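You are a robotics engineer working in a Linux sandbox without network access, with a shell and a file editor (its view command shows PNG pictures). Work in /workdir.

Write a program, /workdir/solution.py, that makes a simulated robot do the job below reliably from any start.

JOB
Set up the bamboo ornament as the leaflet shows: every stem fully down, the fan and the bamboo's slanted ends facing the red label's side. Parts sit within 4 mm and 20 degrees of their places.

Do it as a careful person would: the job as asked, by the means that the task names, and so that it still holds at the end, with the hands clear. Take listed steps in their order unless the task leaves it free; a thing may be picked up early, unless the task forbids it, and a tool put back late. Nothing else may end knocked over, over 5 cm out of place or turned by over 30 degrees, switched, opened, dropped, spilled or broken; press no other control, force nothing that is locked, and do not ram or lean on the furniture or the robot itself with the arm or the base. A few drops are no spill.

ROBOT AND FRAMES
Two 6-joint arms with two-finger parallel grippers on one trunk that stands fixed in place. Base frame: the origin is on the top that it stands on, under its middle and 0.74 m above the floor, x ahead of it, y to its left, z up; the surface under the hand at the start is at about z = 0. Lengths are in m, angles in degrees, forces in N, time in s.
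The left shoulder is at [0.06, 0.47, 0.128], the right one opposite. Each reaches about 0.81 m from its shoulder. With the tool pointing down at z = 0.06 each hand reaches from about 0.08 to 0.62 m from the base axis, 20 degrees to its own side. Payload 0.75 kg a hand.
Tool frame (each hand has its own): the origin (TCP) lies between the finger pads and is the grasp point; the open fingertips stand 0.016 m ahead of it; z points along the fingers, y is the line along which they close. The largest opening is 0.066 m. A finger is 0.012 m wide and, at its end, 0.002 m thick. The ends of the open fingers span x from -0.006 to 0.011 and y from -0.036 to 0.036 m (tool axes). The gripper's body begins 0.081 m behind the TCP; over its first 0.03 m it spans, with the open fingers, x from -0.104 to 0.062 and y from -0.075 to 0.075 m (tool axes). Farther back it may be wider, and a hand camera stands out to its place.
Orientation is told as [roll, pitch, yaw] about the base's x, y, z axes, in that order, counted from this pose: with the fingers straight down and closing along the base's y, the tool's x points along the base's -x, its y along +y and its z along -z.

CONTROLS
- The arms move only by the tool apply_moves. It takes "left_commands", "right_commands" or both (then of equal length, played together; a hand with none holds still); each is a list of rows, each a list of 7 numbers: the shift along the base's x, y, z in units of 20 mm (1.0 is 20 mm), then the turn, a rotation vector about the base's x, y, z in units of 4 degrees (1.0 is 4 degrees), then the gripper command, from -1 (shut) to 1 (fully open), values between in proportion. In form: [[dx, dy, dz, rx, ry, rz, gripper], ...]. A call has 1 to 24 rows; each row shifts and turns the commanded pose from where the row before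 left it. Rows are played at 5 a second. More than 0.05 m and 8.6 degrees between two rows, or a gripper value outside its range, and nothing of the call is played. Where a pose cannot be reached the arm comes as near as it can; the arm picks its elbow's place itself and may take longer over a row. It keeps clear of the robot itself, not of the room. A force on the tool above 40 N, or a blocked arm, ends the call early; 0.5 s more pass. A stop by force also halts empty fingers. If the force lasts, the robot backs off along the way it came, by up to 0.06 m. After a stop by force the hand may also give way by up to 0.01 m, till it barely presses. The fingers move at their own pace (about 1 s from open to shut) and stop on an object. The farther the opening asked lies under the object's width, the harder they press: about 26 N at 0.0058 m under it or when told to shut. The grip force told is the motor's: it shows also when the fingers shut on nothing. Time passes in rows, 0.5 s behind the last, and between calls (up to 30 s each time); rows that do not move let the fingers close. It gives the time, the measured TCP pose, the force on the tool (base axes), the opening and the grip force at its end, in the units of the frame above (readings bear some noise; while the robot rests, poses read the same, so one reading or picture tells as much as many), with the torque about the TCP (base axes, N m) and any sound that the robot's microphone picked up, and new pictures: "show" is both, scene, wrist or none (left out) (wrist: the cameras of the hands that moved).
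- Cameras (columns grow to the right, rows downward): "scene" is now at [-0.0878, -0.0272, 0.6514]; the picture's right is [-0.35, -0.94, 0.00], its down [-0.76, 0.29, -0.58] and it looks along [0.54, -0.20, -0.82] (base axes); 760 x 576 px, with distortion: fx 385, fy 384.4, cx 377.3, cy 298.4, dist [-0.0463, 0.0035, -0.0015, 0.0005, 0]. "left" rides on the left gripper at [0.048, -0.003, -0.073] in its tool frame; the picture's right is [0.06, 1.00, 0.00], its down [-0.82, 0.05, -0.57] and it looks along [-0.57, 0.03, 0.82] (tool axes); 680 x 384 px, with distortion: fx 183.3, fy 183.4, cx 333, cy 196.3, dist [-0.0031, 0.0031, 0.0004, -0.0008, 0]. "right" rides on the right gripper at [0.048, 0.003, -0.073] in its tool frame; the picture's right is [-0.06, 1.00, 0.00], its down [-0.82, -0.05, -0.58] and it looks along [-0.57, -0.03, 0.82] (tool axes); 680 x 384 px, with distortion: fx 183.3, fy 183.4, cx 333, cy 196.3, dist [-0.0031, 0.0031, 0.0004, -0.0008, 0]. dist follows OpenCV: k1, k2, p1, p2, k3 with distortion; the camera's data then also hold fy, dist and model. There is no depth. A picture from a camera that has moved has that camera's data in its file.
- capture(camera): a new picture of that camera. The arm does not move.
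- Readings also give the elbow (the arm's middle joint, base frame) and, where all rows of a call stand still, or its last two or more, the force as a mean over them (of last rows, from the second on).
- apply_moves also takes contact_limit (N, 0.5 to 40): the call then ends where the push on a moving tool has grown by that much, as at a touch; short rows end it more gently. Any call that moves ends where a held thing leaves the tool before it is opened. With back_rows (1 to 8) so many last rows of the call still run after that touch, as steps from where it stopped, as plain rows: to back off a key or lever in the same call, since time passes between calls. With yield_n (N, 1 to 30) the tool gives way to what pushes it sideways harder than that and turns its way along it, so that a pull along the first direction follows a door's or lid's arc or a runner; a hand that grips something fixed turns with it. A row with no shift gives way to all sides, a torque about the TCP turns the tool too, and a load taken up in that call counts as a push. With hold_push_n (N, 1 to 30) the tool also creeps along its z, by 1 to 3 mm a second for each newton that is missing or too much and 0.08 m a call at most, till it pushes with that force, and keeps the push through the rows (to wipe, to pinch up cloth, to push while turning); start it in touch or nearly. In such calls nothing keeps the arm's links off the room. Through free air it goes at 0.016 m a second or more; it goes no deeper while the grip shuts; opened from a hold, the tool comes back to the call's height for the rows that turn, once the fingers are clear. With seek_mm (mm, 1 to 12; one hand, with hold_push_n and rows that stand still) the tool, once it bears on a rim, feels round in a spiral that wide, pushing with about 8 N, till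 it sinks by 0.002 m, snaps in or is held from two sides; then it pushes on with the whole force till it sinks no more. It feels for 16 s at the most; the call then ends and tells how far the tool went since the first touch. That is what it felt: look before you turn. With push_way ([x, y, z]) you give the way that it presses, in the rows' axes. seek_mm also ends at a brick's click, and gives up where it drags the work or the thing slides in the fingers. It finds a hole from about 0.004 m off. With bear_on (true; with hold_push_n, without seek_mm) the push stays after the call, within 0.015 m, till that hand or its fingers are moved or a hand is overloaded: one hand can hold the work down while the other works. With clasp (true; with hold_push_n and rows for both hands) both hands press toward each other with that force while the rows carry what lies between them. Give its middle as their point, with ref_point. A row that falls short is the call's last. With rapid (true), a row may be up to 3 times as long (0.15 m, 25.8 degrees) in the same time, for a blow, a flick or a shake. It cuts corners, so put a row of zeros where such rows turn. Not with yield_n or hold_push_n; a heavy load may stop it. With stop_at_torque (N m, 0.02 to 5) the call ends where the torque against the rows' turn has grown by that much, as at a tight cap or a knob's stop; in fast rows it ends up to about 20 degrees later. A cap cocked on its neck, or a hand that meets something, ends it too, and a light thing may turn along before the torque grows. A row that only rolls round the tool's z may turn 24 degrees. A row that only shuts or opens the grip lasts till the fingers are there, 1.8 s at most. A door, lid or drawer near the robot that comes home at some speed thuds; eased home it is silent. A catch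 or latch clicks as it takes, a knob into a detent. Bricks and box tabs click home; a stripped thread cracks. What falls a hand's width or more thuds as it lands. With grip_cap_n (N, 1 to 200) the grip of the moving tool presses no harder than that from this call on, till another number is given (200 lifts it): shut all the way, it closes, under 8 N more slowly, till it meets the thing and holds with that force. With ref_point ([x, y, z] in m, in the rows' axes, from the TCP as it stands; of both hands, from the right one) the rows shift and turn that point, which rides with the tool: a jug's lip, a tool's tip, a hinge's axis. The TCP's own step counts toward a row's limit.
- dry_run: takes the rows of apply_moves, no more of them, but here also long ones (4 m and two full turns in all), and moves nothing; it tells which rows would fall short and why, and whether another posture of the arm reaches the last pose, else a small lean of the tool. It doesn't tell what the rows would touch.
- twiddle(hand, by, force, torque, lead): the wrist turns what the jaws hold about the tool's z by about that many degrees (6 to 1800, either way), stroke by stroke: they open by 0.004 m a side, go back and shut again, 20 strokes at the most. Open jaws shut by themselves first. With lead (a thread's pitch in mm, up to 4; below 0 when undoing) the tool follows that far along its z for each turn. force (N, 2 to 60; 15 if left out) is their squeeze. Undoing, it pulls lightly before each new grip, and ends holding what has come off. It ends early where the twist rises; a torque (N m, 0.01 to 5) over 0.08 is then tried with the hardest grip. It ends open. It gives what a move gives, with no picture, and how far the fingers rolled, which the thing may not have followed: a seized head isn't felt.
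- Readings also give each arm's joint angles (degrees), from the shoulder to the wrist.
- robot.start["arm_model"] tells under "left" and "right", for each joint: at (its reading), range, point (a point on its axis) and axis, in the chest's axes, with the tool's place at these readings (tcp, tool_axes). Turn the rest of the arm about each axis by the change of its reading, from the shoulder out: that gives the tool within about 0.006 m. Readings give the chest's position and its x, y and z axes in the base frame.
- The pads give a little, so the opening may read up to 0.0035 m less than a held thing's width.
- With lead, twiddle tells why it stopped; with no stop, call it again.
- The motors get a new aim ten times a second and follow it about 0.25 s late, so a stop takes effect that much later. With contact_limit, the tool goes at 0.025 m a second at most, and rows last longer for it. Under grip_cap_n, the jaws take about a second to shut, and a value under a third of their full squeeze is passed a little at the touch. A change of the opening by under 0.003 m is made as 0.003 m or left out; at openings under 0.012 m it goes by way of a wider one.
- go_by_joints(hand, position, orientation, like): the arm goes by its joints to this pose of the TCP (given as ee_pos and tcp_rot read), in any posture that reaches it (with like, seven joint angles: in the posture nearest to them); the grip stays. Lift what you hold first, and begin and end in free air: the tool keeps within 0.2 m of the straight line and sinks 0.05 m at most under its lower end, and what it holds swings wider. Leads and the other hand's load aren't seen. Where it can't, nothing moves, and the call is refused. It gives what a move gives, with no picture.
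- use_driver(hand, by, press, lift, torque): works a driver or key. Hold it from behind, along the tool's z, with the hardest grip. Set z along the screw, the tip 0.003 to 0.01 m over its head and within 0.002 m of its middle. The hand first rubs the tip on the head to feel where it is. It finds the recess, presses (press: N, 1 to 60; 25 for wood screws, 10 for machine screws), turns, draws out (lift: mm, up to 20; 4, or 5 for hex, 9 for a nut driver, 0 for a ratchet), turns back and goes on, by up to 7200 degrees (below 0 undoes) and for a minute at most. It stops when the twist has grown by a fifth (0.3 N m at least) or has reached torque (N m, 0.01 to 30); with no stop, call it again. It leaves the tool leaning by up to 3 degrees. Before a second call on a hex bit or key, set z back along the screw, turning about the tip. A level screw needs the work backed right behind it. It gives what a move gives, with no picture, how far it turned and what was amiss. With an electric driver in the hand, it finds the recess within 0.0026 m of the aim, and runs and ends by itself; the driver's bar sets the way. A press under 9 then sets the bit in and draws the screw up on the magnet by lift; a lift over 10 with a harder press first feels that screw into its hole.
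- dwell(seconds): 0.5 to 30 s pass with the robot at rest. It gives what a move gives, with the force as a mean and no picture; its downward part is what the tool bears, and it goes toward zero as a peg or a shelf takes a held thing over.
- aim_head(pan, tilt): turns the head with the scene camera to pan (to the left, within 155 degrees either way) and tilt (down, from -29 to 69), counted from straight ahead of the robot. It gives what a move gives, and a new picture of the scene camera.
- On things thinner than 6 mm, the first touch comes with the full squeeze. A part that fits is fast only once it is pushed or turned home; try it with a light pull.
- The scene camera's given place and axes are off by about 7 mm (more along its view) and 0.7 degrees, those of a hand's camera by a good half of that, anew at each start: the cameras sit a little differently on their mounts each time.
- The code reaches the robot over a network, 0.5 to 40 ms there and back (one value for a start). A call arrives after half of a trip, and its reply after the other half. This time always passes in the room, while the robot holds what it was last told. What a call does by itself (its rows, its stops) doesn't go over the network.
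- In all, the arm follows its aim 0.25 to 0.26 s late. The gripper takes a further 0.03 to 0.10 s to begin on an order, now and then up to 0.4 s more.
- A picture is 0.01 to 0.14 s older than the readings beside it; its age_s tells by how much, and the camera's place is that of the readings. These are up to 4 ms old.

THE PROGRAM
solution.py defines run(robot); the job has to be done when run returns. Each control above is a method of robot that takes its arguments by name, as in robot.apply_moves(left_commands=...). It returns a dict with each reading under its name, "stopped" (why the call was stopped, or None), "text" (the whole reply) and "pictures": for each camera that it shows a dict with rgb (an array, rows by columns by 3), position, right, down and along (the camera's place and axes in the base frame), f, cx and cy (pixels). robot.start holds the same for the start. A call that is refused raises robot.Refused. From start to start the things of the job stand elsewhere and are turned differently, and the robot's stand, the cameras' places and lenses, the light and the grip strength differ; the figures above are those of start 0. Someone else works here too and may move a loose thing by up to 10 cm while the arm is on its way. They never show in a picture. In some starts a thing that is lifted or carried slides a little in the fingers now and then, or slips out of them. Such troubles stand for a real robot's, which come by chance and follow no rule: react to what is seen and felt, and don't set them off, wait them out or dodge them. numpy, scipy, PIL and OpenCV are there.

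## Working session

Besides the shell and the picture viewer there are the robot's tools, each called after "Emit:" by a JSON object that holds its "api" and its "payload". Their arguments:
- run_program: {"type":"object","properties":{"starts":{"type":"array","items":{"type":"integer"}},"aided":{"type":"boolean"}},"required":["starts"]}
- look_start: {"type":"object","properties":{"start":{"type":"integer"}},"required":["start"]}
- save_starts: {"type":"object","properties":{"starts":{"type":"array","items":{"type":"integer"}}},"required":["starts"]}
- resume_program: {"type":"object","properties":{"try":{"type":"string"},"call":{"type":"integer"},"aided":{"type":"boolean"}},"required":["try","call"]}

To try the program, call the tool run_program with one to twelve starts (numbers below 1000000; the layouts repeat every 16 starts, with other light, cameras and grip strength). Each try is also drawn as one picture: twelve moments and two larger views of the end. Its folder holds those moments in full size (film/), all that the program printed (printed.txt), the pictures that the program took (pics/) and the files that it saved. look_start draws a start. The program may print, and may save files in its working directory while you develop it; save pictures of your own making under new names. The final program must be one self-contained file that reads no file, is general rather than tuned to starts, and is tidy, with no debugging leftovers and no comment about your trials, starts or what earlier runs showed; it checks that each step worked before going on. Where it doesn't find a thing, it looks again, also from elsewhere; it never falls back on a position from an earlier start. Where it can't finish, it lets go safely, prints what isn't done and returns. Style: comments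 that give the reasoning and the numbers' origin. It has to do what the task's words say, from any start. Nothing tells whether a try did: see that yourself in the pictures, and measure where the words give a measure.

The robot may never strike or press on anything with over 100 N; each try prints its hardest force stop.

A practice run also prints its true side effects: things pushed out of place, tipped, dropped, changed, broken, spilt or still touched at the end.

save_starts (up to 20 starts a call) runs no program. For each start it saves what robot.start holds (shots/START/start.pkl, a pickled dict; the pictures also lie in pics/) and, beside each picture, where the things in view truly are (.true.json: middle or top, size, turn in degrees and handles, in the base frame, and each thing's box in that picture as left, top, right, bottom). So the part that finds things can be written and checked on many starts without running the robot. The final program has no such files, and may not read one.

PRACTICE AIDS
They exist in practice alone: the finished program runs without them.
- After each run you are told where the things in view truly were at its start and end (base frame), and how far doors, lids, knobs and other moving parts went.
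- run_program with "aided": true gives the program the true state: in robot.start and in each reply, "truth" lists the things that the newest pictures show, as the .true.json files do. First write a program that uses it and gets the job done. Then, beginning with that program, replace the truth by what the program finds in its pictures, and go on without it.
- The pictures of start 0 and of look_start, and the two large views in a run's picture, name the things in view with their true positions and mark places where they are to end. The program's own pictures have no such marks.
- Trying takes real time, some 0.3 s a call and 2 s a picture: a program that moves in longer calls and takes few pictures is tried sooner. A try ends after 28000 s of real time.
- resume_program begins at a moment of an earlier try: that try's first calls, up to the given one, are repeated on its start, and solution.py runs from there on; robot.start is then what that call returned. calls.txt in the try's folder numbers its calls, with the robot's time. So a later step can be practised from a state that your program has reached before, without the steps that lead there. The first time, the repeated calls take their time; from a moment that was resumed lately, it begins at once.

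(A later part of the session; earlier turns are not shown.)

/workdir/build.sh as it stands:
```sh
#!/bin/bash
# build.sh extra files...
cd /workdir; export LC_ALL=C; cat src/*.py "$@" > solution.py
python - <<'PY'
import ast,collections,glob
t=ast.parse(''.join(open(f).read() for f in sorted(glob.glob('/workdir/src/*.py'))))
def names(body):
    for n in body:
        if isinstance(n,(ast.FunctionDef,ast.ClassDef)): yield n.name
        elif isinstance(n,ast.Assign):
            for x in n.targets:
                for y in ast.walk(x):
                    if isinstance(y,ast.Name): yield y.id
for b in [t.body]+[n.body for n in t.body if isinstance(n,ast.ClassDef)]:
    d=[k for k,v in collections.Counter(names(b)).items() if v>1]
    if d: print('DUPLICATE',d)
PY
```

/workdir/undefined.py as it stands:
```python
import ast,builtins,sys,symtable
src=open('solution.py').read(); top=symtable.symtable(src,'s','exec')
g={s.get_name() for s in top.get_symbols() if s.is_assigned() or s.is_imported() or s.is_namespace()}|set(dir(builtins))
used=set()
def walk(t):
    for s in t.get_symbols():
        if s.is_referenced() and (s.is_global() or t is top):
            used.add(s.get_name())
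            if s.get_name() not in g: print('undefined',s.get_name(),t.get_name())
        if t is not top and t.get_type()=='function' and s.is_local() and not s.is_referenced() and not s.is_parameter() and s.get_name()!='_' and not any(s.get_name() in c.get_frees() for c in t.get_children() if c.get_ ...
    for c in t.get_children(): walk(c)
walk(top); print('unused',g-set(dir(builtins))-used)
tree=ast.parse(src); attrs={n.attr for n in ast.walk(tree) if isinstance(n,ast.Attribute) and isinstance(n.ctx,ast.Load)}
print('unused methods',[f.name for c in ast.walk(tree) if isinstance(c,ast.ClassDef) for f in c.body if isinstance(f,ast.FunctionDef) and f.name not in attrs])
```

Emit:
{"api": "run_program", "payload": {"starts": [211,212,213,214,215,216,217,218,219,220,226,228], "aided": true}}

```text
start 211: the program ran to its end; ended at 694 s after 325 calls; force stops 0; side effects: none; picture: runs/026_start211/film.png
truly, at the start (base frame, m): ornament base middle [0.212, -0.186, 0.034], turned -24.0 degrees; short bamboo middle [0.367, 0.023, 0.069], turned -134.0 degrees; middle bamboo middle [0.372, -0.032, 0.084], turned -14.0 degrees; tall bamboo middle [0.361, 0.077, 0.099], turned -49.0 degrees; pine sprig middle [0.389, -0.221, 0.015], turned -151.0 degrees; pine sprig middle [0.23, -0.524, 0.015], turned 70.0 degrees; plum blossom sprig middle [0.344, -0.422, 0.069], turned -91.0 degrees; berry sprig middle [0.346, -0.35, 0.065], turned -91.0 degrees; purple kale rosette middle [0.201, -0.037, 0.038], turned 66.0 degrees; gold fan middle [0.296, -0.025, 0.051], turned -44.0 degrees; sprig stand middle [0.383, -0.387, 0.014], turned -91.0 degrees; wiring chart middle [0.651, 0.49, 0.163], turned -90.0 degrees; blue plug middle [0.378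, 0.342, 0.007], turned -90.0 degrees; yellow plug middle [0.38, 0.286, 0.007], turned -90.0 degrees; yellow lead middle [0.27, 0.226, 0.003]; yellow plug middle [0.38, 0.166, 0.007], turned -90.0 degrees
truly, at the end (base frame, m): ornament base middle [0.212, -0.186, 0.034], turned -24.0 degrees; short bamboo middle [0.23, -0.189, 0.098], turned -20.0 degrees; middle bamboo middle [0.199, -0.175, 0.113], turned -30.0 degrees; tall bamboo middle [0.228, -0.15, 0.128], turned -22.0 degrees; pine sprig middle [0.276, -0.166, 0.099], turned -133.0 degrees; pine sprig middle [0.183, -0.126, 0.099], turned 92.0 degrees; plum blossom sprig middle [0.159, -0.172, 0.098], turned 17.0 degrees; berry sprig middle [0.259, -0.215, 0.094], turned 101.0 degrees; purple kale rosette middle [0.168, -0.217, 0.073], turned -79.0 degrees; gold fan middle [0.219, -0.239, 0.08], turned -24.0 degrees; sprig stand middle [0.381, -0.388, 0.014], turned -91.0 degrees; blue plug middle [0.378, 0.342, 0.007], turned -90.0 degrees; yellow plug middle [0.38, 0.286, 0.007], turned -90.0 degrees; yellow lead middle [0.27, 0.226, 0.003]
The ornament is set up.

start 212: the program ran to its end; ended at 729 s after 345 calls; force stops 0; side effects: none; picture: runs/026_start212/film.png
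truly, at the start (base frame, m): ornament base middle [0.241, -0.148, 0.034], turned 117.0 degrees; short bamboo middle [0.319, 0.073, 0.069], turned -140.0 degrees; middle bamboo middle [0.319, 0.018, 0.084], turned -20.0 degrees; tall bamboo middle [0.319, 0.128, 0.099], turned -55.0 degrees; pine sprig middle [0.302, -0.375, 0.07], turned 18.0 degrees; pine sprig middle [0.269, -0.461, 0.015], turned 58.0 degrees; plum blossom sprig middle [0.229, -0.375, 0.069], turned -88.0 degrees; berry sprig middle [0.226, -0.303, 0.065], turned -88.0 degrees; purple kale rosette middle [0.147, 0.027, 0.038], turned -96.0 degrees; gold fan middle [0.244, 0.033, 0.051], turned -50.0 degrees; wiring chart middle [0.601, 0.54, 0.163], turned -90.0 degrees; sprig stand middle [0.265, -0.337, 0.014], turned -88.0 degrees; blue plug middle [0.328, 0.392, 0.007], turned -90.0 degrees; yellow plug middle [0.33, 0.336, 0.007], turned -90.0 degrees; ornament leaflet middle [0.526, -0.208, 0.133], turned -102.0 degrees; yellow plug middle [0.33, 0.216, 0.007], turned -90.0 degrees
truly, at the end (base frame, m): ornament base middle [0.241, -0.148, 0.034], turned 117.0 degrees; short bamboo middle [0.228, -0.135, 0.098], turned 122.0 degrees; middle bamboo middle [0.244, -0.166, 0.113], turned 113.0 degrees; tall bamboo middle [0.205, -0.166, 0.128], turned 120.0 degrees; pine sprig middle [0.225, -0.214, 0.099], turned -21.0 degrees; pine sprig middle [0.179, -0.123, 0.099], turned 93.0 degrees; plum blossom sprig middle [0.273, -0.194, 0.098], turned -71.0 degrees; berry sprig middle [0.223, -0.096, 0.094], turned -104.0 degrees; purple kale rosette middle [0.294, -0.152, 0.073], turned -72.0 degrees; gold fan middle [0.269, -0.103, 0.08], turned -64.0 degrees; blue plug middle [0.328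, 0.392, 0.007], turned -90.0 degrees; sprig stand middle [0.262, -0.339, 0.014], turned -88.0 degrees; yellow plug middle [0.33, 0.336, 0.007], turned -90.0 degrees; yellow lead middle [0.22, 0.276, 0.003]; wiring chart middle [0.601, 0.54, 0.163], turned -90.0 degrees; yellow plug middle [0.33, 0.216, 0.007], turned -90.0 degrees
The ornament is set up.

start 213: the program ran to its end; ended at 804 s after 345 calls; force stops 0; side effects: none; picture: runs/026_start213/film.png
truly, at the start (base frame, m): ornament base middle [0.287, -0.139, 0.034], turned -83.0 degrees; short bamboo middle [0.257, 0.074, 0.069], turned -118.0 degrees; middle bamboo middle [0.277, 0.023, 0.084], turned 2.0 degrees; tall bamboo middle [0.237, 0.125, 0.099], turned -33.0 degrees; pine sprig middle [0.162, -0.258, 0.015], turned 23.0 degrees; pine sprig middle [0.12, -0.142, 0.015], turned 104.0 degrees; plum blossom sprig middle [0.28, -0.434, 0.069], turned -89.0 degrees; berry sprig middle [0.279, -0.362, 0.065], turned -89.0 degrees; purple kale rosette middle [0.369, 0.122, 0.038], turned -60.0 degrees; gold fan middle [0.202, 0.009, 0.051], turned -28.0 degrees; wiring chart middle [0.601, 0.54, 0.163], turned -90.0 degrees; sprig stand middle [0.317, -0.398, 0.014], turned -89.0 degrees; blue plug middle [0.328, 0.392, 0.007], turned -90.0 degrees; yellow plug middle [0.33, 0.336, 0.007], turned -90.0 degrees; ornament leaflet middle [0.523, -0.24, 0.133], turned -85.0 degrees; yellow plug middle [0.33, 0.216, 0.007], turned -90.0 degrees
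truly, at the end (base frame, m): ornament base middle [0.287, -0.139, 0.034], turned -83.0 degrees; short bamboo middle [0.294, -0.156, 0.098], turned -78.0 degrees; middle bamboo middle [0.289, -0.122, 0.113], turned -85.0 degrees; tall bamboo middle [0.326, -0.135, 0.128], turned -86.0 degrees; pine sprig middle [0.324, -0.083, 0.099], turned 40.0 degrees; pine sprig middle [0.337, -0.184, 0.099], turned 13.0 degrees; plum blossom sprig middle [0.272, -0.086, 0.098], turned -39.0 degrees; berry sprig middle [0.286, -0.195, 0.094], turned 39.0 degrees; purple kale rosette middle [0.237, -0.118, 0.073], turned -109.0 degrees; gold fan middle [0.245, -0.173, 0.08], turned 98.0 degrees; sprig stand middle [0.318, -0.398, 0.014], turned -90.0 degrees; blue plug middle [0.328, 0.392, 0.007], turned -90.0 degrees; yellow plug middle [0.33, 0.336, 0.007], turned -90.0 degrees; wiring chart middle [0.601, 0.54, 0.163], turned -90.0 degrees; yellow lead middle [0.219, 0.276, 0.003]; yellow plug middle [0.33, 0.216, 0.007], turned -90.0 degrees
Trying again: the right arm was stopped: stopped in row 1 (right hand): the held thing left the tool; the commanded pose is now the measured one
The ornament is set up.

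start 214: the program ran to its end; ended at 837 s after 384 calls; force stops 0; side effects: none; picture: runs/026_start214/film.png
truly, at the start (base frame, m): ornament base middle [0.349, -0.185, 0.034], turned 88.0 degrees; short bamboo middle [0.354, 0.07, 0.069], turned -134.0 degrees; middle bamboo middle [0.36, 0.015, 0.084], turned -14.0 degrees; tall bamboo middle [0.349, 0.124, 0.099], turned -49.0 degrees; pine sprig middle [0.254, -0.072, 0.015], turned 89.0 degrees; pine sprig middle [0.369, -0.472, 0.015], turned 31.0 degrees; plum blossom sprig middle [0.28, -0.384, 0.069], turned -90.0 degrees; berry sprig middle [0.281, -0.312, 0.065], turned -90.0 degrees; purple kale rosette middle [0.549, 0.103, 0.038], turned 5.0 degrees; gold fan middle [0.284, 0.023, 0.051], turned -44.0 degrees; sprig stand middle [0.318, -0.348, 0.014], turned -90.0 degrees; bamboo stand middle [0.32, 0.066, 0.014], turned -84.0 degrees; ornament leaflet middle [0.601, -0.191, 0.133], turned -90.0 degrees; yellow plug middle [0.38, 0.216, 0.007], turned -90.0 degrees; yellow lead middle [0.269, 0.276, 0.003]; yellow plug middle [0.38, 0.336, 0.007], turned -90.0 degrees
truly, at the end (base frame, m): ornament base middle [0.349, -0.185, 0.034], turned 88.0 degrees; short bamboo middle [0.345, -0.168, 0.098], turned 89.0 degrees; middle bamboo middle [0.344, -0.202, 0.113], turned 95.0 degrees; tall bamboo middle [0.309, -0.184, 0.128], turned 86.0 degrees; pine sprig middle [0.307, -0.133, 0.099], turned 77.0 degrees; pine sprig middle [0.303, -0.235, 0.099], turned 163.0 degrees; plum blossom sprig middle [0.355, -0.241, 0.098], turned -104.0 degrees; berry sprig middle [0.359, -0.131, 0.094], turned 2.0 degrees; purple kale rosette middle [0.395, -0.215, 0.073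], turned -64.0 degrees; gold fan middle [0.396, -0.16, 0.08], turned 89.0 degrees; sprig stand middle [0.317, -0.349, 0.014], turned -91.0 degrees; blue plug middle [0.378, 0.392, 0.007], turned -90.0 degrees; yellow plug middle [0.38, 0.336, 0.007], turned -90.0 degrees; yellow lead middle [0.269, 0.276, 0.003]
The ornament is set up.

start 215: the program ran to its end; ended at 710 s after 322 calls; force stops 0; side effects: none; picture: runs/026_start215/film.png
truly, at the start (base frame, m): ornament base middle [0.268, -0.173, 0.034], turned 96.0 degrees; short bamboo middle [0.256, 0.052, 0.069], turned -116.0 degrees; middle bamboo middle [0.278, 0.001, 0.084], turned 4.0 degrees; tall bamboo middle [0.233, 0.102, 0.099], turned -31.0 degrees; pine sprig middle [0.396, -0.264, 0.015], turned 78.0 degrees; pine sprig middle [0.106, -0.243, 0.015], turned -133.0 degrees; plum blossom sprig middle [0.292, -0.386, 0.069], turned -90.0 degrees; berry sprig middle [0.292, -0.314, 0.065], turned -90.0 degrees; purple kale rosette middle [0.169, 0.113, 0.03], turned 88.0 degrees; gold fan middle [0.203, -0.015, 0.051], turned -26.0 degrees; sprig stand middle [0.33, -0.35, 0.014], turned -90.0 degrees; blue plug middle [0.378, 0.392, 0.007], turned -90.0 degrees; yellow plug middle [0.38, 0.336, 0.007], turned -90.0 degrees; yellow lead middle [0.269, 0.276, 0.003]; wiring chart middle [0.651, 0.54, 0.163], turned -90.0 degrees; yellow plug middle [0.38, 0.216, 0.007], turned -90.0 degrees
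truly, at the end (base frame, m): ornament base middle [0.268, -0.173, 0.034], turned 96.0 degrees; short bamboo middle [0.261, -0.156, 0.098], turned 101.0 degrees; middle bamboo middle [0.265, -0.19, 0.113], turned 98.0 degrees; tall bamboo middle [0.228, -0.177, 0.128], turned 91.0 degrees; pine sprig middle [0.219, -0.127, 0.099], turned 41.0 degrees; pine sprig middle [0.23, -0.229, 0.099], turned 167.0 degrees; plum blossom sprig middle [0.282, -0.226, 0.098], turned 131.0 degrees; berry sprig middle [0.27, -0.118, 0.094], turned -169.0 degrees; purple kale rosette middle [0.316, -0.196, 0.073], turned -41.0 degrees; gold fan middle [0.311, -0.14, 0.08], turned -85.0 degrees; sprig stand middle [0.329, -0.351, 0.014], turned -90.0 degrees; blue plug middle [0.378, 0.392, 0.007], turned -90.0 degrees; yellow plug middle [0.38, 0.336, 0.007], turned -90.0 degrees; yellow lead middle [0.269, 0.276, 0.003]; yellow plug middle [0.38, 0.216, 0.007], turned -90.0 degrees
The ornament is set up.

start 216: the program ran to its end; ended at 803 s after 384 calls; force stops 0; side effects: none; picture: runs/026_start216/film.png
truly, at the start (base frame, m): ornament base middle [0.222, -0.164, 0.034], turned 127.0 degrees; short bamboo middle [0.408, 0.077, 0.069], turned -138.0 degrees; middle bamboo middle [0.41, 0.022, 0.084], turned -18.0 degrees; tall bamboo middle [0.406, 0.132, 0.099], turned -53.0 degrees; pine sprig middle [0.225, -0.366, 0.015], turned -163.0 degrees; pine sprig middle [0.387, -0.113, 0.015], turned -178.0 degrees; plum blossom sprig middle [0.309, -0.418, 0.069], turned -86.0 degrees; berry sprig middle [0.304, -0.346, 0.065], turned -86.0 degrees; purple kale rosette middle [0.137, 0.12, 0.038], turned -104.0 degrees; gold fan middle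 [0.335, 0.034, 0.051], turned -48.0 degrees; sprig stand middle [0.344, -0.379, 0.014], turned -86.0 degrees; blue plug middle [0.378, 0.392, 0.007], turned -90.0 degrees; yellow plug middle [0.38, 0.336, 0.007], turned -90.0 degrees; wiring chart middle [0.651, 0.54, 0.163], turned -90.0 degrees; yellow lead middle [0.27, 0.276, 0.003]; yellow plug middle [0.38, 0.216, 0.007], turned -90.0 degrees
truly, at the end (base frame, m): ornament base middle [0.222, -0.164, 0.034], turned 127.0 degrees; short bamboo middle [0.207, -0.154, 0.098], turned 132.0 degrees; middle bamboo middle [0.228, -0.181, 0.113], turned 121.0 degrees; tall bamboo middle [0.19, -0.189, 0.128], turned 124.0 degrees; pine sprig middle [0.155, -0.15, 0.099], turned 131.0 degrees; pine sprig middle [0.218, -0.232, 0.099], turned -170.0 degrees; plum blossom sprig middle [0.261, -0.204, 0.098], turned -32.0 degrees; berry sprig middle [0.194, -0.116, 0.094], turned -86.0 degrees; purple kale rosette middle [0.275, -0.159, 0.073], turned 66.0 degrees; gold fan middle [0.241, -0.114, 0.08], turned -50.0 degrees; sprig stand middle [0.344, -0.38, 0.014], turned -86.0 degrees; blue plug middle [0.378, 0.392, 0.007], turned -90.0 degrees; yellow plug middle [0.38, 0.336, 0.007], turned -90.0 degrees; yellow lead middle [0.27, 0.276, 0.003]; yellow plug middle [0.38, 0.216, 0.007], turned -90.0 degrees
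The ornament is set up.

start 217: the program ran to its end; ended at 705 s after 326 calls; force stops 0; side effects: none; picture: runs/026_start217/film.png
truly, at the start (base frame, m): ornament base middle [0.301, -0.18, 0.034], turned -161.0 degrees; short bamboo middle [0.395, 0.035, 0.069], turned -152.0 degrees; middle bamboo middle [0.384, -0.019, 0.084], turned -32.0 degrees; tall bamboo middle [0.407, 0.088, 0.099], turned -67.0 degrees; pine sprig middle [0.202, -0.36, 0.015], turned -12.0 degrees; pine sprig middle [0.344, -0.531, 0.015], turned -58.0 degrees; plum blossom sprig middle [0.298, -0.399, 0.069], turned -88.0 degrees; berry sprig middle [0.296, -0.327, 0.065], turned -88.0 degrees; purple kale rosette middle [0.12, -0.104, 0.038], turned -65.0 degrees; gold fan middle [0.314, 0.011, 0.051], turned -62.0 degrees; sprig stand middle [0.335, -0.362, 0.014], turned -88.0 degrees; wiring chart middle [0.651, 0.49, 0.163], turned -90.0 degrees; blue plug middle [0.378, 0.342, 0.007], turned -90.0 degrees; yellow plug middle [0.38, 0.286, 0.007], turned -90.0 degrees; ornament leaflet middle [0.585, -0.257, 0.133], turned -99.0 degrees; yellow lead middle [0.27, 0.226, 0.003]
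truly, at the end (base frame, m): ornament base middle [0.301, -0.18, 0.034], turned -161.0 degrees; short bamboo middle [0.287, -0.19, 0.098], turned -159.0 degrees; middle bamboo middle [0.319, -0.179, 0.113], turned -160.0 degrees; tall bamboo middle [0.314, -0.218, 0.128], turned -159.0 degrees; pine sprig middle [0.267, -0.239, 0.099], turned 61.0 degrees; pine sprig middle [0.364, -0.205, 0.099], turned -153.0 degrees; plum blossom sprig middle [0.35, -0.154, 0.098], turned -155.0 degrees; berry sprig middle [0.247, -0.19, 0.094], turned 121.0 degrees; purple kale rosette middle [0.312, -0.127, 0.073], turned -48.0 degrees; gold fan middle [0.26, -0.146, 0.08], turned -161.0 degrees; sprig stand middle [0.333, -0.362, 0.014], turned -88.0 degrees; blue plug middle [0.378, 0.342, 0.007], turned -90.0 degrees; yellow plug middle [0.38, 0.286, 0.007], turned -90.0 degrees; yellow lead middle [0.27, 0.226, 0.003]; wiring chart middle [0.651, 0.49, 0.163], turned -90.0 degrees
The ornament is set up.

start 218: the program ran to its end; ended at 691 s after 323 calls; force stops 0; side effects: none; picture: runs/026_start218/film.png
truly, at the start (base frame, m): ornament base middle [0.222, -0.18, 0.034], turned -87.0 degrees; short bamboo middle [0.407, 0.003, 0.069], turned -145.0 degrees; middle bamboo middle [0.402, -0.052, 0.084], turned -25.0 degrees; tall bamboo middle [0.412, 0.058, 0.099], turned -60.0 degrees; pine sprig middle [0.195, -0.32, 0.015], turned -80.0 degrees; pine sprig middle [0.382, -0.221, 0.015], turned 64.0 degrees; plum blossom sprig middle [0.304, -0.439, 0.069], turned -95.0 degrees; berry sprig middle [0.31, -0.367, 0.065], turned -95.0 degrees; purple kale rosette middle [0.085, -0.025, 0.038], turned -76.0 degrees; gold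 fan middle [0.329, -0.03, 0.051], turned -55.0 degrees; sprig stand middle [0.344, -0.406, 0.014], turned -95.0 degrees; wiring chart middle [0.651, 0.49, 0.163], turned -90.0 degrees; blue plug middle [0.378, 0.342, 0.007], turned -90.0 degrees; yellow plug middle [0.38, 0.286, 0.007], turned -90.0 degrees; ornament leaflet middle [0.583, -0.244, 0.133], turned -89.0 degrees; yellow lead middle [0.27, 0.226, 0.003]
truly, at the end (base frame, m): ornament base middle [0.222, -0.18, 0.034], turned -87.0 degrees; short bamboo middle [0.228, -0.197, 0.098], turned -82.0 degrees; middle bamboo middle [0.226, -0.163, 0.113], turned -90.0 degrees; tall bamboo middle [0.262, -0.178, 0.128], turned -90.0 degrees; pine sprig middle [0.269, -0.229, 0.099], turned -132.0 degrees; pine sprig middle [0.264, -0.126, 0.099], turned -111.0 degrees; plum blossom sprig middle [0.211, -0.126, 0.098], turned 84.0 degrees; berry sprig middle [0.217, -0.236, 0.094], turned 36.0 degrees; purple kale rosette middle [0.175, -0.155, 0.073], turned -162.0 degrees; gold fan middle [0.178, -0.211, 0.08], turned 93.0 degrees; sprig stand middle [0.344, -0.406, 0.014], turned -95.0 degrees; blue plug middle [0.378, 0.342, 0.007], turned -90.0 degrees; yellow plug middle [0.38, 0.286, 0.007], turned -90.0 degrees; yellow lead middle [0.27, 0.226, 0.003]; wiring chart middle [0.651, 0.49, 0.163], turned -90.0 degrees
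The ornament is set up.

start 219: the program ran to its end; ended at 782 s after 357 calls; force stops 0; side effects: none; picture: runs/026_start219/film.png
truly, at the start (base frame, m): ornament base middle [0.147, -0.141, 0.034], turned 179.0 degrees; short bamboo middle [0.332, 0.099, 0.069], turned -124.0 degrees; middle bamboo middle [0.347, 0.046, 0.084], turned -4.0 degrees; tall bamboo middle [0.317, 0.152, 0.099], turned -39.0 degrees; pine sprig middle [0.291, -0.188, 0.015], turned -161.0 degrees; pine sprig middle [0.155, -0.285, 0.015], turned -45.0 degrees; plum blossom sprig middle [0.248, -0.39, 0.069], turned -94.0 degrees; berry sprig middle [0.254, -0.318, 0.065], turned -94.0 degrees; purple kale rosette middle [0.231, 0.168, 0.03], turned -144.0 degrees; gold fan middle [0.271, 0.04, 0.051], turned -34.0 degrees; wiring chart middle [0.601, 0.54, 0.163], turned -90.0 degrees; sprig stand middle [0.289, -0.357, 0.014], turned -94.0 degrees; blue plug middle [0.328, 0.392, 0.007], turned -90.0 degrees; yellow plug middle [0.33, 0.336, 0.007], turned -90.0 degrees; ornament leaflet middle [0.537, -0.144, 0.133], turned -96.0 degrees; yellow plug middle [0.33, 0.216, 0.007], turned -90.0 degrees
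truly, at the end (base frame, m): ornament base middle [0.147, -0.141, 0.034], turned 179.0 degrees; short bamboo middle [0.13, -0.145, 0.098], turned 179.0 degrees; middle bamboo middle [0.164, -0.145, 0.113], turned -180.0 degrees; tall bamboo middle [0.146, -0.18, 0.128], turned 179.0 degrees; pine sprig middle [0.197, -0.186, 0.099], turned -121.0 degrees; pine sprig middle [0.095, -0.183, 0.099], turned 85.0 degrees; plum blossom sprig middle [0.202, -0.134, 0.098], turned -177.0 degrees; berry sprig middle [0.093, -0.132, 0.094], turned -55.0 degrees; purple kale rosette middle [0.176, -0.095, 0.073], turned 163.0 degrees; gold fan middle [0.12, -0.094, 0.08], turned -1.0 degrees; sprig stand middle [0.289, -0.357, 0.014], turned -95.0 degrees; blue plug middle [0.328, 0.392, 0.007], turned -90.0 degrees; yellow plug middle [0.33, 0.336, 0.007], turned -90.0 degrees; yellow lead middle [0.22, 0.276, 0.003]; wiring chart middle [0.601, 0.54, 0.163], turned -90.0 degrees; yellow plug middle [0.33, 0.216, 0.007], turned -90.0 degrees
The ornament is set up.

start 220: the program ran to its end; ended at 837 s after 381 calls; force stops 0; side effects: none; picture: runs/026_start220/film.png
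truly, at the start (base frame, m): ornament base middle [0.269, -0.176, 0.034], turned 85.0 degrees; short bamboo middle [0.263, 0.082, 0.069], turned -140.0 degrees; middle bamboo middle [0.263, 0.027, 0.084], turned -20.0 degrees; tall bamboo middle [0.263, 0.137, 0.099], turned -55.0 degrees; pine sprig middle [0.378, -0.364, 0.015], turned 26.0 degrees; pine sprig middle [0.402, -0.468, 0.015], turned -133.0 degrees; plum blossom sprig middle [0.238, -0.384, 0.069], turned -88.0 degrees; berry sprig middle [0.237, -0.312, 0.065], turned -88.0 degrees; purple kale rosette middle [0.137, -0.065, 0.038], turned 114.0 degrees; gold fan middle [0.188, 0.042, 0.051], turned -50.0 degrees; blue plug middle [0.328, 0.392, 0.007], turned -90.0 degrees; wiring chart middle [0.601, 0.54, 0.163], turned -90.0 degrees; yellow plug middle [0.33, 0.336, 0.007], turned -90.0 degrees; yellow plug middle [0.33, 0.216, 0.007], turned -90.0 degrees; yellow lead middle [0.22, 0.276, 0.003]; sprig stand middle [0.275, -0.347, 0.014], turned -88.0 degrees
truly, at the end (base frame, m): ornament base middle [0.269, -0.176, 0.034], turned 85.0 degrees; short bamboo middle [0.265, -0.159, 0.098], turned 85.0 degrees; middle bamboo middle [0.263, -0.193, 0.113], turned 79.0 degrees; tall bamboo middle [0.229, -0.173, 0.128], turned 91.0 degrees; pine sprig middle [0.221, -0.223, 0.099], turned 100.0 degrees; pine sprig middle [0.23, -0.121, 0.099], turned 71.0 degrees; plum blossom sprig middle [0.272, -0.231, 0.098], turned 124.0 degrees; berry sprig middle [0.282, -0.122, 0.094], turned -1.0 degrees; purple kale rosette middle [0.312, -0.208, 0.073], turned -140.0 degrees; gold fan middle [0.318, -0.152, 0.08], turned 84.0 degrees; blue plug middle [0.328, 0.392, 0.007], turned -90.0 degrees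; sprig stand middle [0.275, -0.348, 0.014], turned -88.0 degrees; yellow plug middle [0.33, 0.336, 0.007], turned -90.0 degrees; wiring chart middle [0.601, 0.54, 0.163], turned -90.0 degrees; yellow lead middle [0.22, 0.276, 0.003]; yellow plug middle [0.33, 0.216, 0.007], turned -90.0 degrees
Trying again: the short bamboo has shifted in the fingers
The ornament is set up.

start 226: the program ran to its end; ended at 737 s after 324 calls; force stops 0; side effects: none; picture: runs/026_start226/film.png
truly, at the start (base frame, m): ornament base middle [0.301, -0.203, 0.034], turned -92.0 degrees; short bamboo middle [0.259, 0.022, 0.069], turned -135.0 degrees; middle bamboo middle [0.263, -0.033, 0.084], turned -15.0 degrees; tall bamboo middle [0.254, 0.077, 0.099], turned -50.0 degrees; pine sprig middle [0.143, -0.23, 0.015], turned 129.0 degrees; pine sprig middle [0.413, -0.413, 0.015], turned -57.0 degrees; plum blossom sprig middle [0.219, -0.425, 0.069], turned -78.0 degrees; berry sprig middle [0.204, -0.354, 0.065], turned -78.0 degrees; purple kale rosette middle [0.361, -0.02, 0.038], turned 54.0 degrees; gold fan middle [0.187, -0.024, 0.051], turned -45.0 degrees; wiring chart middle [0.601, 0.49, 0.163], turned -90.0 degrees; blue plug middle [0.328, 0.342, 0.007], turned -90.0 degrees; yellow plug middle [0.33, 0.286, 0.007], turned -90.0 degrees; sprig stand middle [0.249, -0.382, 0.014], turned -78.0 degrees; yellow lead middle [0.22, 0.226, 0.003]; yellow plug middle [0.33, 0.166, 0.007], turned -90.0 degrees
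truly, at the end (base frame, m): ornament base middle [0.301, -0.203, 0.034], turned -92.0 degrees; short bamboo middle [0.305, -0.22, 0.098], turned -87.0 degrees; middle bamboo middle [0.307, -0.186, 0.113], turned -98.0 degrees; tall bamboo middle [0.341, -0.204, 0.128], turned -97.0 degrees; pine sprig middle [0.343, -0.255, 0.099], turned -176.0 degrees; pine sprig middle [0.347, -0.154, 0.099], turned 23.0 degrees; plum blossom sprig middle [0.295, -0.147, 0.098], turned -135.0 degrees; berry sprig middle [0.29, -0.258, 0.094], turned 42.0 degrees; purple kale rosette middle [0.256, -0.172, 0.073], turned 107.0 degrees; gold fan middle [0.253, -0.229, 0.08], turned 88.0 degrees; sprig stand middle [0.249, -0.382, 0.014], turned -78.0 degrees; blue plug middle [0.328, 0.342, 0.007], turned -90.0 degrees; yellow plug middle [0.33, 0.286, 0.007], turned -90.0 degrees; wiring chart middle [0.601, 0.49, 0.163], turned -90.0 degrees; yellow lead middle [0.22, 0.226, 0.003]
The ornament is set up.

start 228: the program ran to its end; ended at 729 s after 342 calls; force stops 0; side effects: none; picture: runs/026_start228/film.png
truly, at the start (base frame, m): ornament base middle [0.241, -0.148, 0.034], turned 117.0 degrees; short bamboo middle [0.318, 0.073, 0.069], turned -140.0 degrees; middle bamboo middle [0.318, 0.018, 0.084], turned -20.0 degrees; tall bamboo middle [0.319, 0.128, 0.099], turned -55.0 degrees; pine sprig middle [0.302, -0.375, 0.07], turned 18.0 degrees; pine sprig middle [0.269, -0.461, 0.015], turned 58.0 degrees; plum blossom sprig middle [0.229, -0.375, 0.069], turned -88.0 degrees; berry sprig middle [0.226, -0.303, 0.065], turned -88.0 degrees; purple kale rosette middle [0.147, 0.027, 0.038], turned -96.0 degrees; gold fan middle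 [0.243, 0.033, 0.051], turned -50.0 degrees; wiring chart middle [0.601, 0.54, 0.163], turned -90.0 degrees; sprig stand middle [0.265, -0.337, 0.014], turned -88.0 degrees; blue plug middle [0.328, 0.392, 0.007], turned -90.0 degrees; yellow plug middle [0.33, 0.336, 0.007], turned -90.0 degrees; ornament leaflet middle [0.526, -0.208, 0.133], turned -102.0 degrees; yellow plug middle [0.33, 0.216, 0.007], turned -90.0 degrees
truly, at the end (base frame, m): ornament base middle [0.241, -0.148, 0.034], turned 117.0 degrees; short bamboo middle [0.229, -0.136, 0.098], turned 114.0 degrees; middle bamboo middle [0.244, -0.166, 0.113], turned 112.0 degrees; tall bamboo middle [0.205, -0.167, 0.128], turned 121.0 degrees; pine sprig middle [0.225, -0.214, 0.099], turned -15.0 degrees; pine sprig middle [0.179, -0.122, 0.099], turned 100.0 degrees; plum blossom sprig middle [0.273, -0.194, 0.098], turned -83.0 degrees; berry sprig middle [0.224, -0.096, 0.094], turned -98.0 degrees; purple kale rosette middle [0.295, -0.153, 0.073], turned 22.0 degrees; gold fan middle [0.269, -0.102, 0.08], turned -62.0 degrees; blue plug middle [0.328, 0.392, 0.007], turned -90.0 degrees; sprig stand middle [0.263, -0.338, 0.014], turned -88.0 degrees; yellow plug middle [0.33, 0.336, 0.007], turned -90.0 degrees; wiring chart middle [0.601, 0.54, 0.163], turned -90.0 degrees; yellow lead middle [0.219, 0.276, 0.003]; yellow plug middle [0.33, 0.216, 0.007], turned -90.0 degrees
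The ornament is set up.
```

```bash
cd /workdir && python summ.py 026 | grep -v "base True" | cut -c1-190 | sed 's/pictures.*//' | head -50
```

```text
## 026_start211 ['END 693.6 325 
## 026_start212 ['END 729.3 345 
  88 2 tall  [255 c96 cpu47 r12927] insert ('right', 'turned 160')
## 026_start213 ['END 803.5 345 
  85 2 tall  STOPPED stopped in row 1 (right hand): the held thing left the tool; the commanded pose is now the measured one 280.4 call 95 0.0 [ 3.3 14.8 3.8]
  86 2 tall  [280 c95 cpu66 r12963] recover ('TROUBLE', Trouble('the right arm was stopped: stopped in row 1 (right hand): the held thing left the tool; the commanded pose is now the measure
  87 2 tall  [285 c98 cpu67 r12973] search
  99 2 tall  [329 c110 cpu71 r13041] take_stock 5
## 026_start214 ['END 837.1 384 
  36 0 short [155 c38 cpu33 r12650] insert ('right', 'turned 240')
  288 8 kale  [716 c335 cpu99 r13848] hand_over
## 026_start215 ['END 710.0 322 
## 026_start216 ['END 803.1 384 
  92 2 tall  [280 c102 cpu52 r12886] insert ('right', 'turned 170')
  148 3 pine  base False [0. 0. 0.]
  165 3 pine  lower (-0.2 0.2 8.6|4.7) (-0.3 0.2 4.6|3.6) (0.2 1.0 1.0|4.4) (0.7 2.8 0.9|7.7) (0.6 4.1 0.8|12.0) (-0.2 1.6 0.9|-5.4)
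  172 3 pine  lower (-0.2 -0.8 2.7|3.0) (1.0 -0.2 -0.3|4.0) (1.0 1.1 -0.5|8.1) (1.9 -0.1 0.4|-6.4)
  200 4 pine  [495 c220 cpu73 r13393] hand_over
## 026_start217 ['END 705.3 326 
## 026_start218 ['END 690.9 323 
## 026_start219 ['END 782.3 357 
  35 0 short [165 c38 cpu39 r12716] insert ('left', 'turned 280')
  163 4 pine  base False [0. 0. 0.]
## 026_start220 ['END 837.3 381 
  36 0 short [164 c38 cpu37 r12671] insert ('left', 'turned 270')
  78 0 short [256 c86 cpu47 r12868] recover ('TROUBLE', Trouble('the short bamboo has shifted in the fingers'), [0.0259, 0.0658])
  142 2 tall  lower (1.0 -4.7 13.5|-1.3) (0.9 -0.3 5.6|0.8)
## 026_start226 ['END 737.2 324 
## 026_start228 ['END 729.0 342 
  82 2 tall  [240 c92 cpu46 r12769] insert ('right', 'turned 160')
```

```bash
cd /workdir && ./build.sh && python undefined.py | grep -v "unused local"; wc -l solution.py; grep -n -i -E "truth|open\(|pickle|import os|start [0-9]|trial|earlier run|runs? (showed|[0-9])|debug|TODO|logged|mapped|measured on|print\(" solution.py
```

```text
unused {'run', 'stand_look', 'Grasps'}
unused methods []
2572 solution.py
361:# Sizes in mm, measured on the parts. The base's frame lies on the table under its middle with
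581:    # on it, and friction holds it till the command leads it by SLACK (both from logged moves; the
594:        # The robot keeps the hand, taken as wide open, out of this (mapped with dry_run).
2496:        print("Trying again:", trouble)
2531:                    print("Still in trouble:", further)
2570:            print("Giving up:", trouble)
2572:    print("Not in place: " + ", ".join(missing) if missing else "The ornament is set up.")
```

```bash
cd /workdir && for d in runs/0[12]*_start*; do s=${d##*start}; if [ $((s%16)) = 12 ] && [ -f $d/printed.txt ]; then echo $d $(cut -c1-70 $d/printed.txt | tr '\n' '|'); fi; done; sed -n 58,92p runs/026_start220/log.txt | cut -c1-165
```

```text
runs/015_start60 Trying again: the short bamboo is not seen in the fingers|The ornament is set up.|
runs/018_start76 Trying again: the tall bamboo has slipped out of the fingers|Trying again: the berry sprig has slipped out of the fingers|The ornament is set up.|
runs/021_start124 The ornament is set up.|
runs/022_start156 Trying again: the stand has come up with the short bamboo|Trying again: the stand has come up with the short bamboo|The ornament is set up.|
runs/024_start204 Trying again: the short bamboo has shifted in the fingers|Trying again: the tall bamboo is not seen in the fingers|The ornament is set up.|
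runs/025_start220 Giving up: leeway() takes 3 positional arguments but 4 were given|Not in place: short bamboo, middle bamboo, tall bamboo, pine sprig, pi|
runs/026_start220 Trying again: the short bamboo has shifted in the fingers|The ornament is set up.|
       settle [-0.4  0.5 -0.7  0.   0.4 -1.3] 0 [-0.4  0.5 -0.7  0.   0.4 -1.3]
       settle [ 0.1  1.  -0.8  0.1 -0.3  0.2] 0 [ 0.1  1.  -0.8  0.1 -0.3  0.2]
       shut 26.1 33.3
      fit#89 short [31] 0.56/140  [-3.1  0.2  0.9  0.5 -3.3 -7.2] TRUE [  2.1   3.3 -11.5] tilt 1/3 yaw -5.0/-6
      fit#90 short [31] 0.66/135  [-3.5  0.7  2.2  1.1 -5.9 -2.3] TRUE [  2.6   3.1 -12.9] tilt 1/6 yaw -5.0/-1
      fit#91 short [31] 0.71/92  [ -0.3  -0.6   5.4  -1.5 -18.2   3.6] TRUE [ -0.6  -1.2 -16.5] tilt 1/18 yaw -5.0/4
      fit#92 short [31] 0.63/104  [  1.1  -1.6   3.3   3.7 -17.7 -25. ] TRUE [ -1.9  -2.1 -14.4] tilt 1/18 yaw -5.0/-24
     pick -> width 25.9 force [ 0.4  0.4 -4.6]
     seating -> cost 0.3
[237 c77 cpu44 r12821] insert ('right', 'turned 0')
      fit#93 short [32, 33] 0.51/142  [-2.2 -0.1  1.4 -0.5  1.5 -0.2] TRUE [  3.6  -3.2 -19.9] tilt 19/1 yaw 75.0/86
      fit#94 short [32, 33] 0.49/131  [-0.8 -1.4  1.3 -2.4 -1.5 -5.7] TRUE [  4.4  -5.3 -19.8] tilt 19/3 yaw 75.0/80
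      fit#95 short [32, 33] 0.50/131  [-0.8 -1.4  1.3 -2.4 -1.5 -5.5] TRUE [  4.4  -5.3 -19.8] tilt 19/3 yaw 75.0/80
      fit#96 short [32, 33] 0.50/132  [-0.8 -1.4  1.3 -2.4 -1.5 -5.7] TRUE [  4.4  -5.3 -19.9] tilt 19/3 yaw 75.0/80
     sight -> foot [ 4.6 -2.1 21.5] axis [-1.2  0.5]
       settle [ 3.2  0.4  1.6  0.2  1.3 -0.1] 1 [ 0.2 -0.  -1.7  0.1  0.1  0.1]
      fit#97 short [34, 35] 0.51/145  [ 0.5 -0.5 -2.8  0.9 -0.4 -4.6] TRUE [  3.9  -3.8 -16.7] tilt 18/0 yaw 75.0/80
      fit#98 short [34, 35] 0.74/261  [ -3.8   0.9 -19.5   0.9  17.7  -8.7] TRUE [-0.2 -0.2 -0.2] tilt 18/18 yaw 75.0/75
      fit#99 short [34, 35] 0.54/134  [  1.8  -1.5  -2.2  -0.4  -2.8 -10.1] TRUE [  4.6  -5.4 -17.3] tilt 18/3 yaw 75.0/75
      fit#100 short [34, 35] 0.53/141  [ 1.6 -1.9 -1.5 -0.4 -3.  -8.8] TRUE [  4.2  -5.6 -18. ] tilt 18/3 yaw 75.0/76
[256 c86 cpu47 r12868] recover ('TROUBLE', Trouble('the short bamboo has shifted in the fingers'), [0.0259, 0.0658])
     seating -> cost 1.3
[260 c89 cpu47 r12877] insert ('right', 'turned 0')
      fit#101 short [36, 37] 0.95/270  [ 0.2 -0.1 -0.3 -0.3  0.4 -0.6] TRUE [ 0.1 -0.3 -0.5] tilt 0/1 yaw 85.0/85
     sight -> foot [-0.1 -0.5 23. ] axis [-0.4 -0.3]
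       settle [-0.3  1.3 -1.   0.5  0.2  0.7] 0 [-0.3  1.3 -1.   0.5  0.2  0.7]
      fit#102 short [38, 39] 0.89/269  [-0.1 -0.   0.5 -0.2  0.  -0.4] TRUE [-0.3  0.5 -0.2] tilt 0/0 yaw 85.0/85
     sight -> foot [ 1.9  0.4 11.7] axis [-0.  -0.4]
     lower (1.7 0.3 7.0|3.4) (-0.9 -0.7 3.4|2.0) (-0.9 -0.1 -1.0|3.3) (0.2 0.4 -4.1|3.3) (-0.2 -0.1 -8.1|2.3) (-0.2 -0.3 -14.0|3.2) (0.3 0.5 -18.8|2.8)
      fit#103 short [40, 41] 0.86/216  [-0.3 -0.2 -0.  -0.  -0.2  0.5] TRUE [ 0.3 -0.7 -0.3] tilt 0/0 yaw 85.0/85
     sight -> foot [  0.1   0.5 -19.2] axis [ 0.3 -0.2]
      fit#104 short [42, 43] 0.88/381  [-0.2 -0.4  0.5 -0.3  0.1  0.9] TRUE [-0.5 -0.2  0. ] tilt 0/0 yaw 85.0/86 col 0.33
     verify -> short  z 0.5 yaw 1
[292 c110 cpu50 r12951] fill ================ 1 middle bamboo
     first_grasp -> cost 1.0
```

```bash
cd /workdir && sed -n 66,86p runs/026_start213/log.txt | cut -c1-185; cat t54.py
```

```text
     sight -> foot [-9.5  9.2 23.5] axis [-0.7  0.6]
       settle [13.1 -6.1 -3.5  0.  -0.7  3.2] 1 [ 2.2  0.2  1.7  0.1 -0.3 -0.2]
      fit#90 middl [32, 33] 0.73/297  [ 1.4 -0.1 -0.  -0.6  0.8  2.6] TRUE [ 0.3 -0.7 -0.3] tilt 1/1 yaw -81.0/-80
      fit#91 middl [32, 33] 0.73/298  [ 1.5 -0.1 -0.  -0.6  0.9  2.6] TRUE [ 0.3 -0.6 -0.2] tilt 1/1 yaw -81.0/-80
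      fit#92 middl [32, 33] 0.73/297  [ 1.5 -0.1 -0.  -0.6  0.9  2.6] TRUE [ 0.3 -0.6 -0.2] tilt 1/1 yaw -81.0/-80
      fit#93 middl [32, 33] 0.73/298  [ 1.5 -0.1 -0.  -0.6  0.9  2.6] TRUE [ 0.3 -0.6 -0.2] tilt 1/1 yaw -81.0/-80
     sight -> foot [-1.2 -0.9 12.8] axis [ 1.  -0.6]
     lower (-0.7 -0.2 7.9|2.4) (0.4 1.4 5.2|2.0) (0.5 -0.3 0.7|1.1) (0.8 -0.6 -2.0|3.7) (0.5 -0.6 -6.2|3.0) (0.5 -0.8 -11.6|3.0) (0.5 -0.6 -17.4|3.0)
      fit#94 middl [34, 35] 0.82/268  [ 0.5 -0.2  0.5 -0.3  1.  -0.9] TRUE [-0.1 -1.  -1. ] tilt 3/2 yaw -81.0/-80
     sight -> foot [ -0.4   0.1 -17.4] axis [ 1.4 -1.8]
      fit#95 middl [36, 37] 0.62/299  [ 0.4 -0.   0.2 -0.  -0.1 -4.6] TRUE [-0.7 -0.3  0.3] tilt 0/0 yaw -85.0/-85 col 0.37
     verify -> middl  z 0.2 yaw -3
[257 c87 cpu62 r12924] fill ================ 2 tall bamboo
     first_grasp -> cost 2.8
[257 c87 cpu63 r12924] pick ('right', 'tall bamboo', 'h146 t30 d0 az70', 'TRUE [ 1.8 -0.7  0.2] tilt 0/0 yaw -33.0/-33')
      fit#96 tall  [38] 0.85/252  [ 0.6 -0.7 -0.1 -0.1 -0.4 -1.3] TRUE [1.6 0.1 0.2] tilt 0/0 yaw -33.0/-34 col 0.43
       settle [-1.  -1.9 -2.  -0.9 -0.6 -0.9] 0 [-1.  -1.9 -2.  -0.9 -0.6 -0.9]
       settle [-0.4 -0.9 -0.3  0.  -0.2  0.3] 0 [-0.4 -0.9 -0.3  0.  -0.2  0.3]
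       shut 26.2 32.7
   STOPPED stopped in row 1 (right hand): the held thing left the tool; the commanded pose is now the measured one 280.4 call 95 0.0 [ 3.3 14.8  3.8]
[280 c95 cpu66 r12963] recover ('TROUBLE', Trouble('the right arm was stopped: stopped in row 1 (right hand): the held thing left the tool; the commanded pose is now the measured one'),
from lib import *
np.set_printoptions(precision=1,suppress=True,linewidth=200)
D,sc,arms,V=load2(sys.argv[1]); a,b=int(sys.argv[2]),int(sys.argv[3])
for n,m in enumerate(D['moves'][a-1:b],a):
    arm=arms[m[0]]; arm.reading=m[2]; T=arm.tool
    tips=carry(T,gripper_balls(m[4])[[0,3,len(FINGER_BALLS),len(FINGER_BALLS)+3],:3])[:,2]/MM
    print(n,m[0][0],m[1] and (np.sum(m[1],0)[:3]*20),len(m[1] or []),'tcp',T[:3,3]/MM,'z',T[:3,2],'tips',tips,'F',m[3],'w %.1f'%(m[4]/MM),'q',arm.q/DEG)
print({s:(a.errors[:6]/DEG,a.errors[6:9]/MM) for s,a in arms.items()})
```

```bash
cd /workdir && python t54.py 026_start220 72 80 | cut -c1-150; echo; python t54.py 024_start204 73 80 | cut -c1-150; echo; python t54.py 026_start213 91 97 | cut -c1-150; sed -n 52,58p runs/026_start220/log.txt | cut -c1-150
```

```text
72 r [ -9.6  -2.4 -73. ] 10 tcp [ 267.7 -160.6  153.7] z [ 0. -0. -1.] tips [138.6 138.6 138.8 138.8] F [4.1 6.2 0.4] w 56.0 q [ 56.5   4.7  98.6  -0.
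73 r [  2.9  -1.1 -34.9] 3 tcp [ 267.7 -159.6  125.5] z [ 0. -0. -1.] tips [110.4 110.4 110.6 110.6] F [0.3 0.1 3.5] w 56.0 q [ 56.5   6.2 102.3  -0.2
74 r [  0.5  -1.2 -17.6] 2 tcp [ 267.3 -160.7  108.8] z [ 0.  0. -1.] tips [93.7 93.6 93.9 93.9] F [-0.6  1.4  3.3] w 56.0 q [ 56.5   6.7 104.9  -0.1 
75 r [0. 0. 0.] 1 tcp [ 267.4 -161.5  107.5] z [ 0.  0. -1.] tips [92.5 92.4 92.5 92.5] F [-0.4  0.   3.2] w 26.1 q [ 56.3   6.8 105.1  -0.   67.6 -14
76 r [ 0.5  2.1 53.2] 5 tcp [ 267.5 -161.3  148.1] z [ 0.  0. -1.] tips [133.1 133.1 133.1 133.1] F [-1.   0.3 -4.2] w 25.9 q [ 56.3   4.6  99.7   0.1
77 r [0. 0. 0.] 2 tcp [ 267.5 -161.3  148.6] z [ 0.  0. -1.] tips [133.7 133.6 133.6 133.6] F [ 0.4  0.4 -4.6] w 25.9 q [ 56.3   4.6  99.7   0.1  75.5
78 l [0. 0. 0.] 1 tcp [267.  469.9 362. ] z [ 0.  0. -1.] tips [347.  347.  346.9 346.9] F [ 1.4 -0.9  1.3] w 65.8 q [ -1.1 -23.   86.5   0.1 116.5  -
79 r [ 1.  -1.7 -5.1] 20 tcp [ 271.8 -162.1  152.9] z [ 0.3 -0.2 -1. ] tips [138.3 140.9 137.8 140.4] F [1.  0.9 3. ] w 25.9 q [ 65.    5.7  99.3 -18.
80 r [0. 0. 0.] 2 tcp [ 271.6 -162.2  152.4] z [ 0.3 -0.2 -1. ] tips [137.9 140.5 137.4 140. ] F [0.6 0.7 3.3] w 25.9 q [ 65.    5.7  99.4 -18.2  77.7
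{'right': (array([ 0.1,  0. ,  0.1,  1. , -1.8, -2.9]), array([-0.6, -3.6,  0.3])), 'left': (array([ 2.2, -0.5, -0.3, -6.1,  0.3, -0.9]), array([0.6, 

73 r [ 87.9  -1.2 -12.5] 15 tcp [ 267.7 -159.3  150.9] z [ 0.  0. -1.] tips [135.8 135.7 136.1 136.1] F [0.4 1.2 3.4] w 56.2 q [ 56.6   4.8  99.1  -0.
74 r [  0.1  -0.4 -25.2] 3 tcp [ 267.7 -160.5  126.6] z [-0.  0. -1.] tips [111.6 111.6 111.5 111.5] F [0.7 2.  3.4] w 56.2 q [ 56.3   5.9 102.4   0.2
75 r [ -1.9   2.3 -18.8] 2 tcp [ 268.  -160.5  108.4] z [ 0.  0. -1.] tips [93.4 93.4 93.4 93.3] F [0.4 0.8 3.1] w 56.2 q [ 56.2   7.1 104.6   0.2  68
76 r [0. 0. 0.] 1 tcp [ 267.7 -160.3  107.7] z [ 0.  0. -1.] tips [92.7 92.7 92.7 92.6] F [-0.2 -1.2  3.5] w 26.1 q [ 56.3   7.2 104.6   0.2  67.9 -17
77 r [ 1.8  1.  53.2] 5 tcp [ 267.3 -160.8  148.3] z [ 0.  0. -1.] tips [133.3 133.2 133.3 133.3] F [ 1.2 -0.1 -5.1] w 25.7 q [ 56.4   4.5 100.    0.1
78 r [0. 0. 0.] 2 tcp [ 267.4 -160.7  148.6] z [ 0.  0. -1.] tips [133.6 133.5 133.6 133.6] F [ 0.8 -0.1 -5.2] w 25.7 q [ 56.4   4.5  99.9   0.1  75. 
79 l [0. 0. 0.] 1 tcp [266.2 472.1 362.5] z [ 0. -0. -1.] tips [347.5 347.4 347.5 347.5] F [ 2.2 -1.1  1.9] w 65.9 q [ -0.4 -23.5  86.8  -0.1 116.1   
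80 r [-0.8 -1.  -2. ] 22 tcp [ 268.  -159.2  157.4] z [ 0.3 -0.1 -1. ] tips [142.8 145.3 142.1 144.5] F [ 0.  -0.1  2.6] w 25.7 q [ 65.1   4.9  99.2 -
{'right': (array([ 0.1,  0.1,  0.1,  1. , -1.8, -2.6]), array([-0.6, -3.8,  0.6])), 'left': (array([ 2.2, -0.4, -0.4, -6.2,  0.4, -1. ]), array([0.6, 

91 r [ 11.2  11.4 -20. ] 3 tcp [224.6 118.4 167.5] z [ 0.4  0.3 -0.9] tips [155.1 150.9 155.6 151.3] F [ -3.7 -15.   -3.7] w 56.0 q [ 81.   39.8  46.4
92 r [  9.2   4.4 -14.9] 2 tcp [234.5 121.9 152.7] z [ 0.4  0.3 -0.9] tips [140.5 136.2 140.8 136.5] F [ -3.9 -14.8  -3.1] w 56.0 q [ 80.1  41.3  46.5
93 r [0. 0. 0.] 1 tcp [234.8 123.8 152.6] z [ 0.4  0.3 -0.9] tips [140.6 136.2 140.5 136.2] F [0.9 4.4 4.3] w 26.2 q [ 80.1  41.4  46.3 -22.   70.7  4
94 r [-4.  -0.  41.8] 5 tcp [235.1 122.2 192.1] z [ 0.4  0.3 -0.9] tips [179.9 175.6 180.2 175.9] F [ -3.6 -17.   -6. ] w 27.5 q [ 80.1  43.6  34.7 -2
95 r [0. 0. 0.] 2 tcp [234.6 123.3 189.6] z [ 0.4  0.3 -0.9] tips [177.5 173.2 177.5 173.3] F [ 3.3 14.8  3.8] w 0.0 q [ 80.1  43.7  34.9 -21.2  79.9 
96 r None 0 tcp [234.6 122.9 189.6] z [ 0.4  0.3 -0.9] tips [177.5 173.2 177.5 173.3] F [-1.3 -3.1 -2.3] w 0.0 q [ 80.1  43.6  35.  -21.1  79.9  43.7]
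97 r [0. 0. 0.] 1 tcp [234.7 121.7 191. ] z [ 0.4  0.3 -0.9] tips [178.6 174.4 179.1 174.9] F [ -2.4 -10.7  -3.5] w 35.8 q [ 80.1  43.7  34.5 -21.1  8
{'right': (array([ 1.5,  0.1, -0. , -3.7, -0.8,  1.3]), array([-1. , -0.7, -0.3])), 'left': (array([ 1.8, -0.1, -0.1, -4.2,  1.8, -4.8]), array([1. , 
      fit#86 short [26, 28, 27] 0.82/276  [ 0.  -0.4 -0.2 -0.1 -0.1  3.6] TRUE [0.4 0.  0.7] tilt 0/0 yaw 1.0/1 col 0.04
      fit#87 short [26, 28, 29, 27] 0.88/467  [ 0.1 -0.6 -0.1 -0.3 -0.   5.5] TRUE [0.3 0.3 0.6] tilt 0/0 yaw 1.0/3 col 0.08
     verify -> short  z -0.1 yaw -83
     first_grasp -> cost 0.8
[221 c69 cpu43 r12795] pick ('right', 'short bamboo', 'h72 t0 d0 az70', 'TRUE [0.3 0.3 0.6] tilt 0/0 yaw 1.0/3')
      fit#88 short [30] 0.76/226  [-0.2 -0.   1.1  0.5 -0.2 -1.3] TRUE [ 0.5  0.4 -0.5] tilt 0/0 yaw 1.0/1 col -0.11
       settle [-0.4  0.5 -0.7  0.   0.4 -1.3] 0 [-0.4  0.5 -0.7  0.   0.4 -1.3]
```

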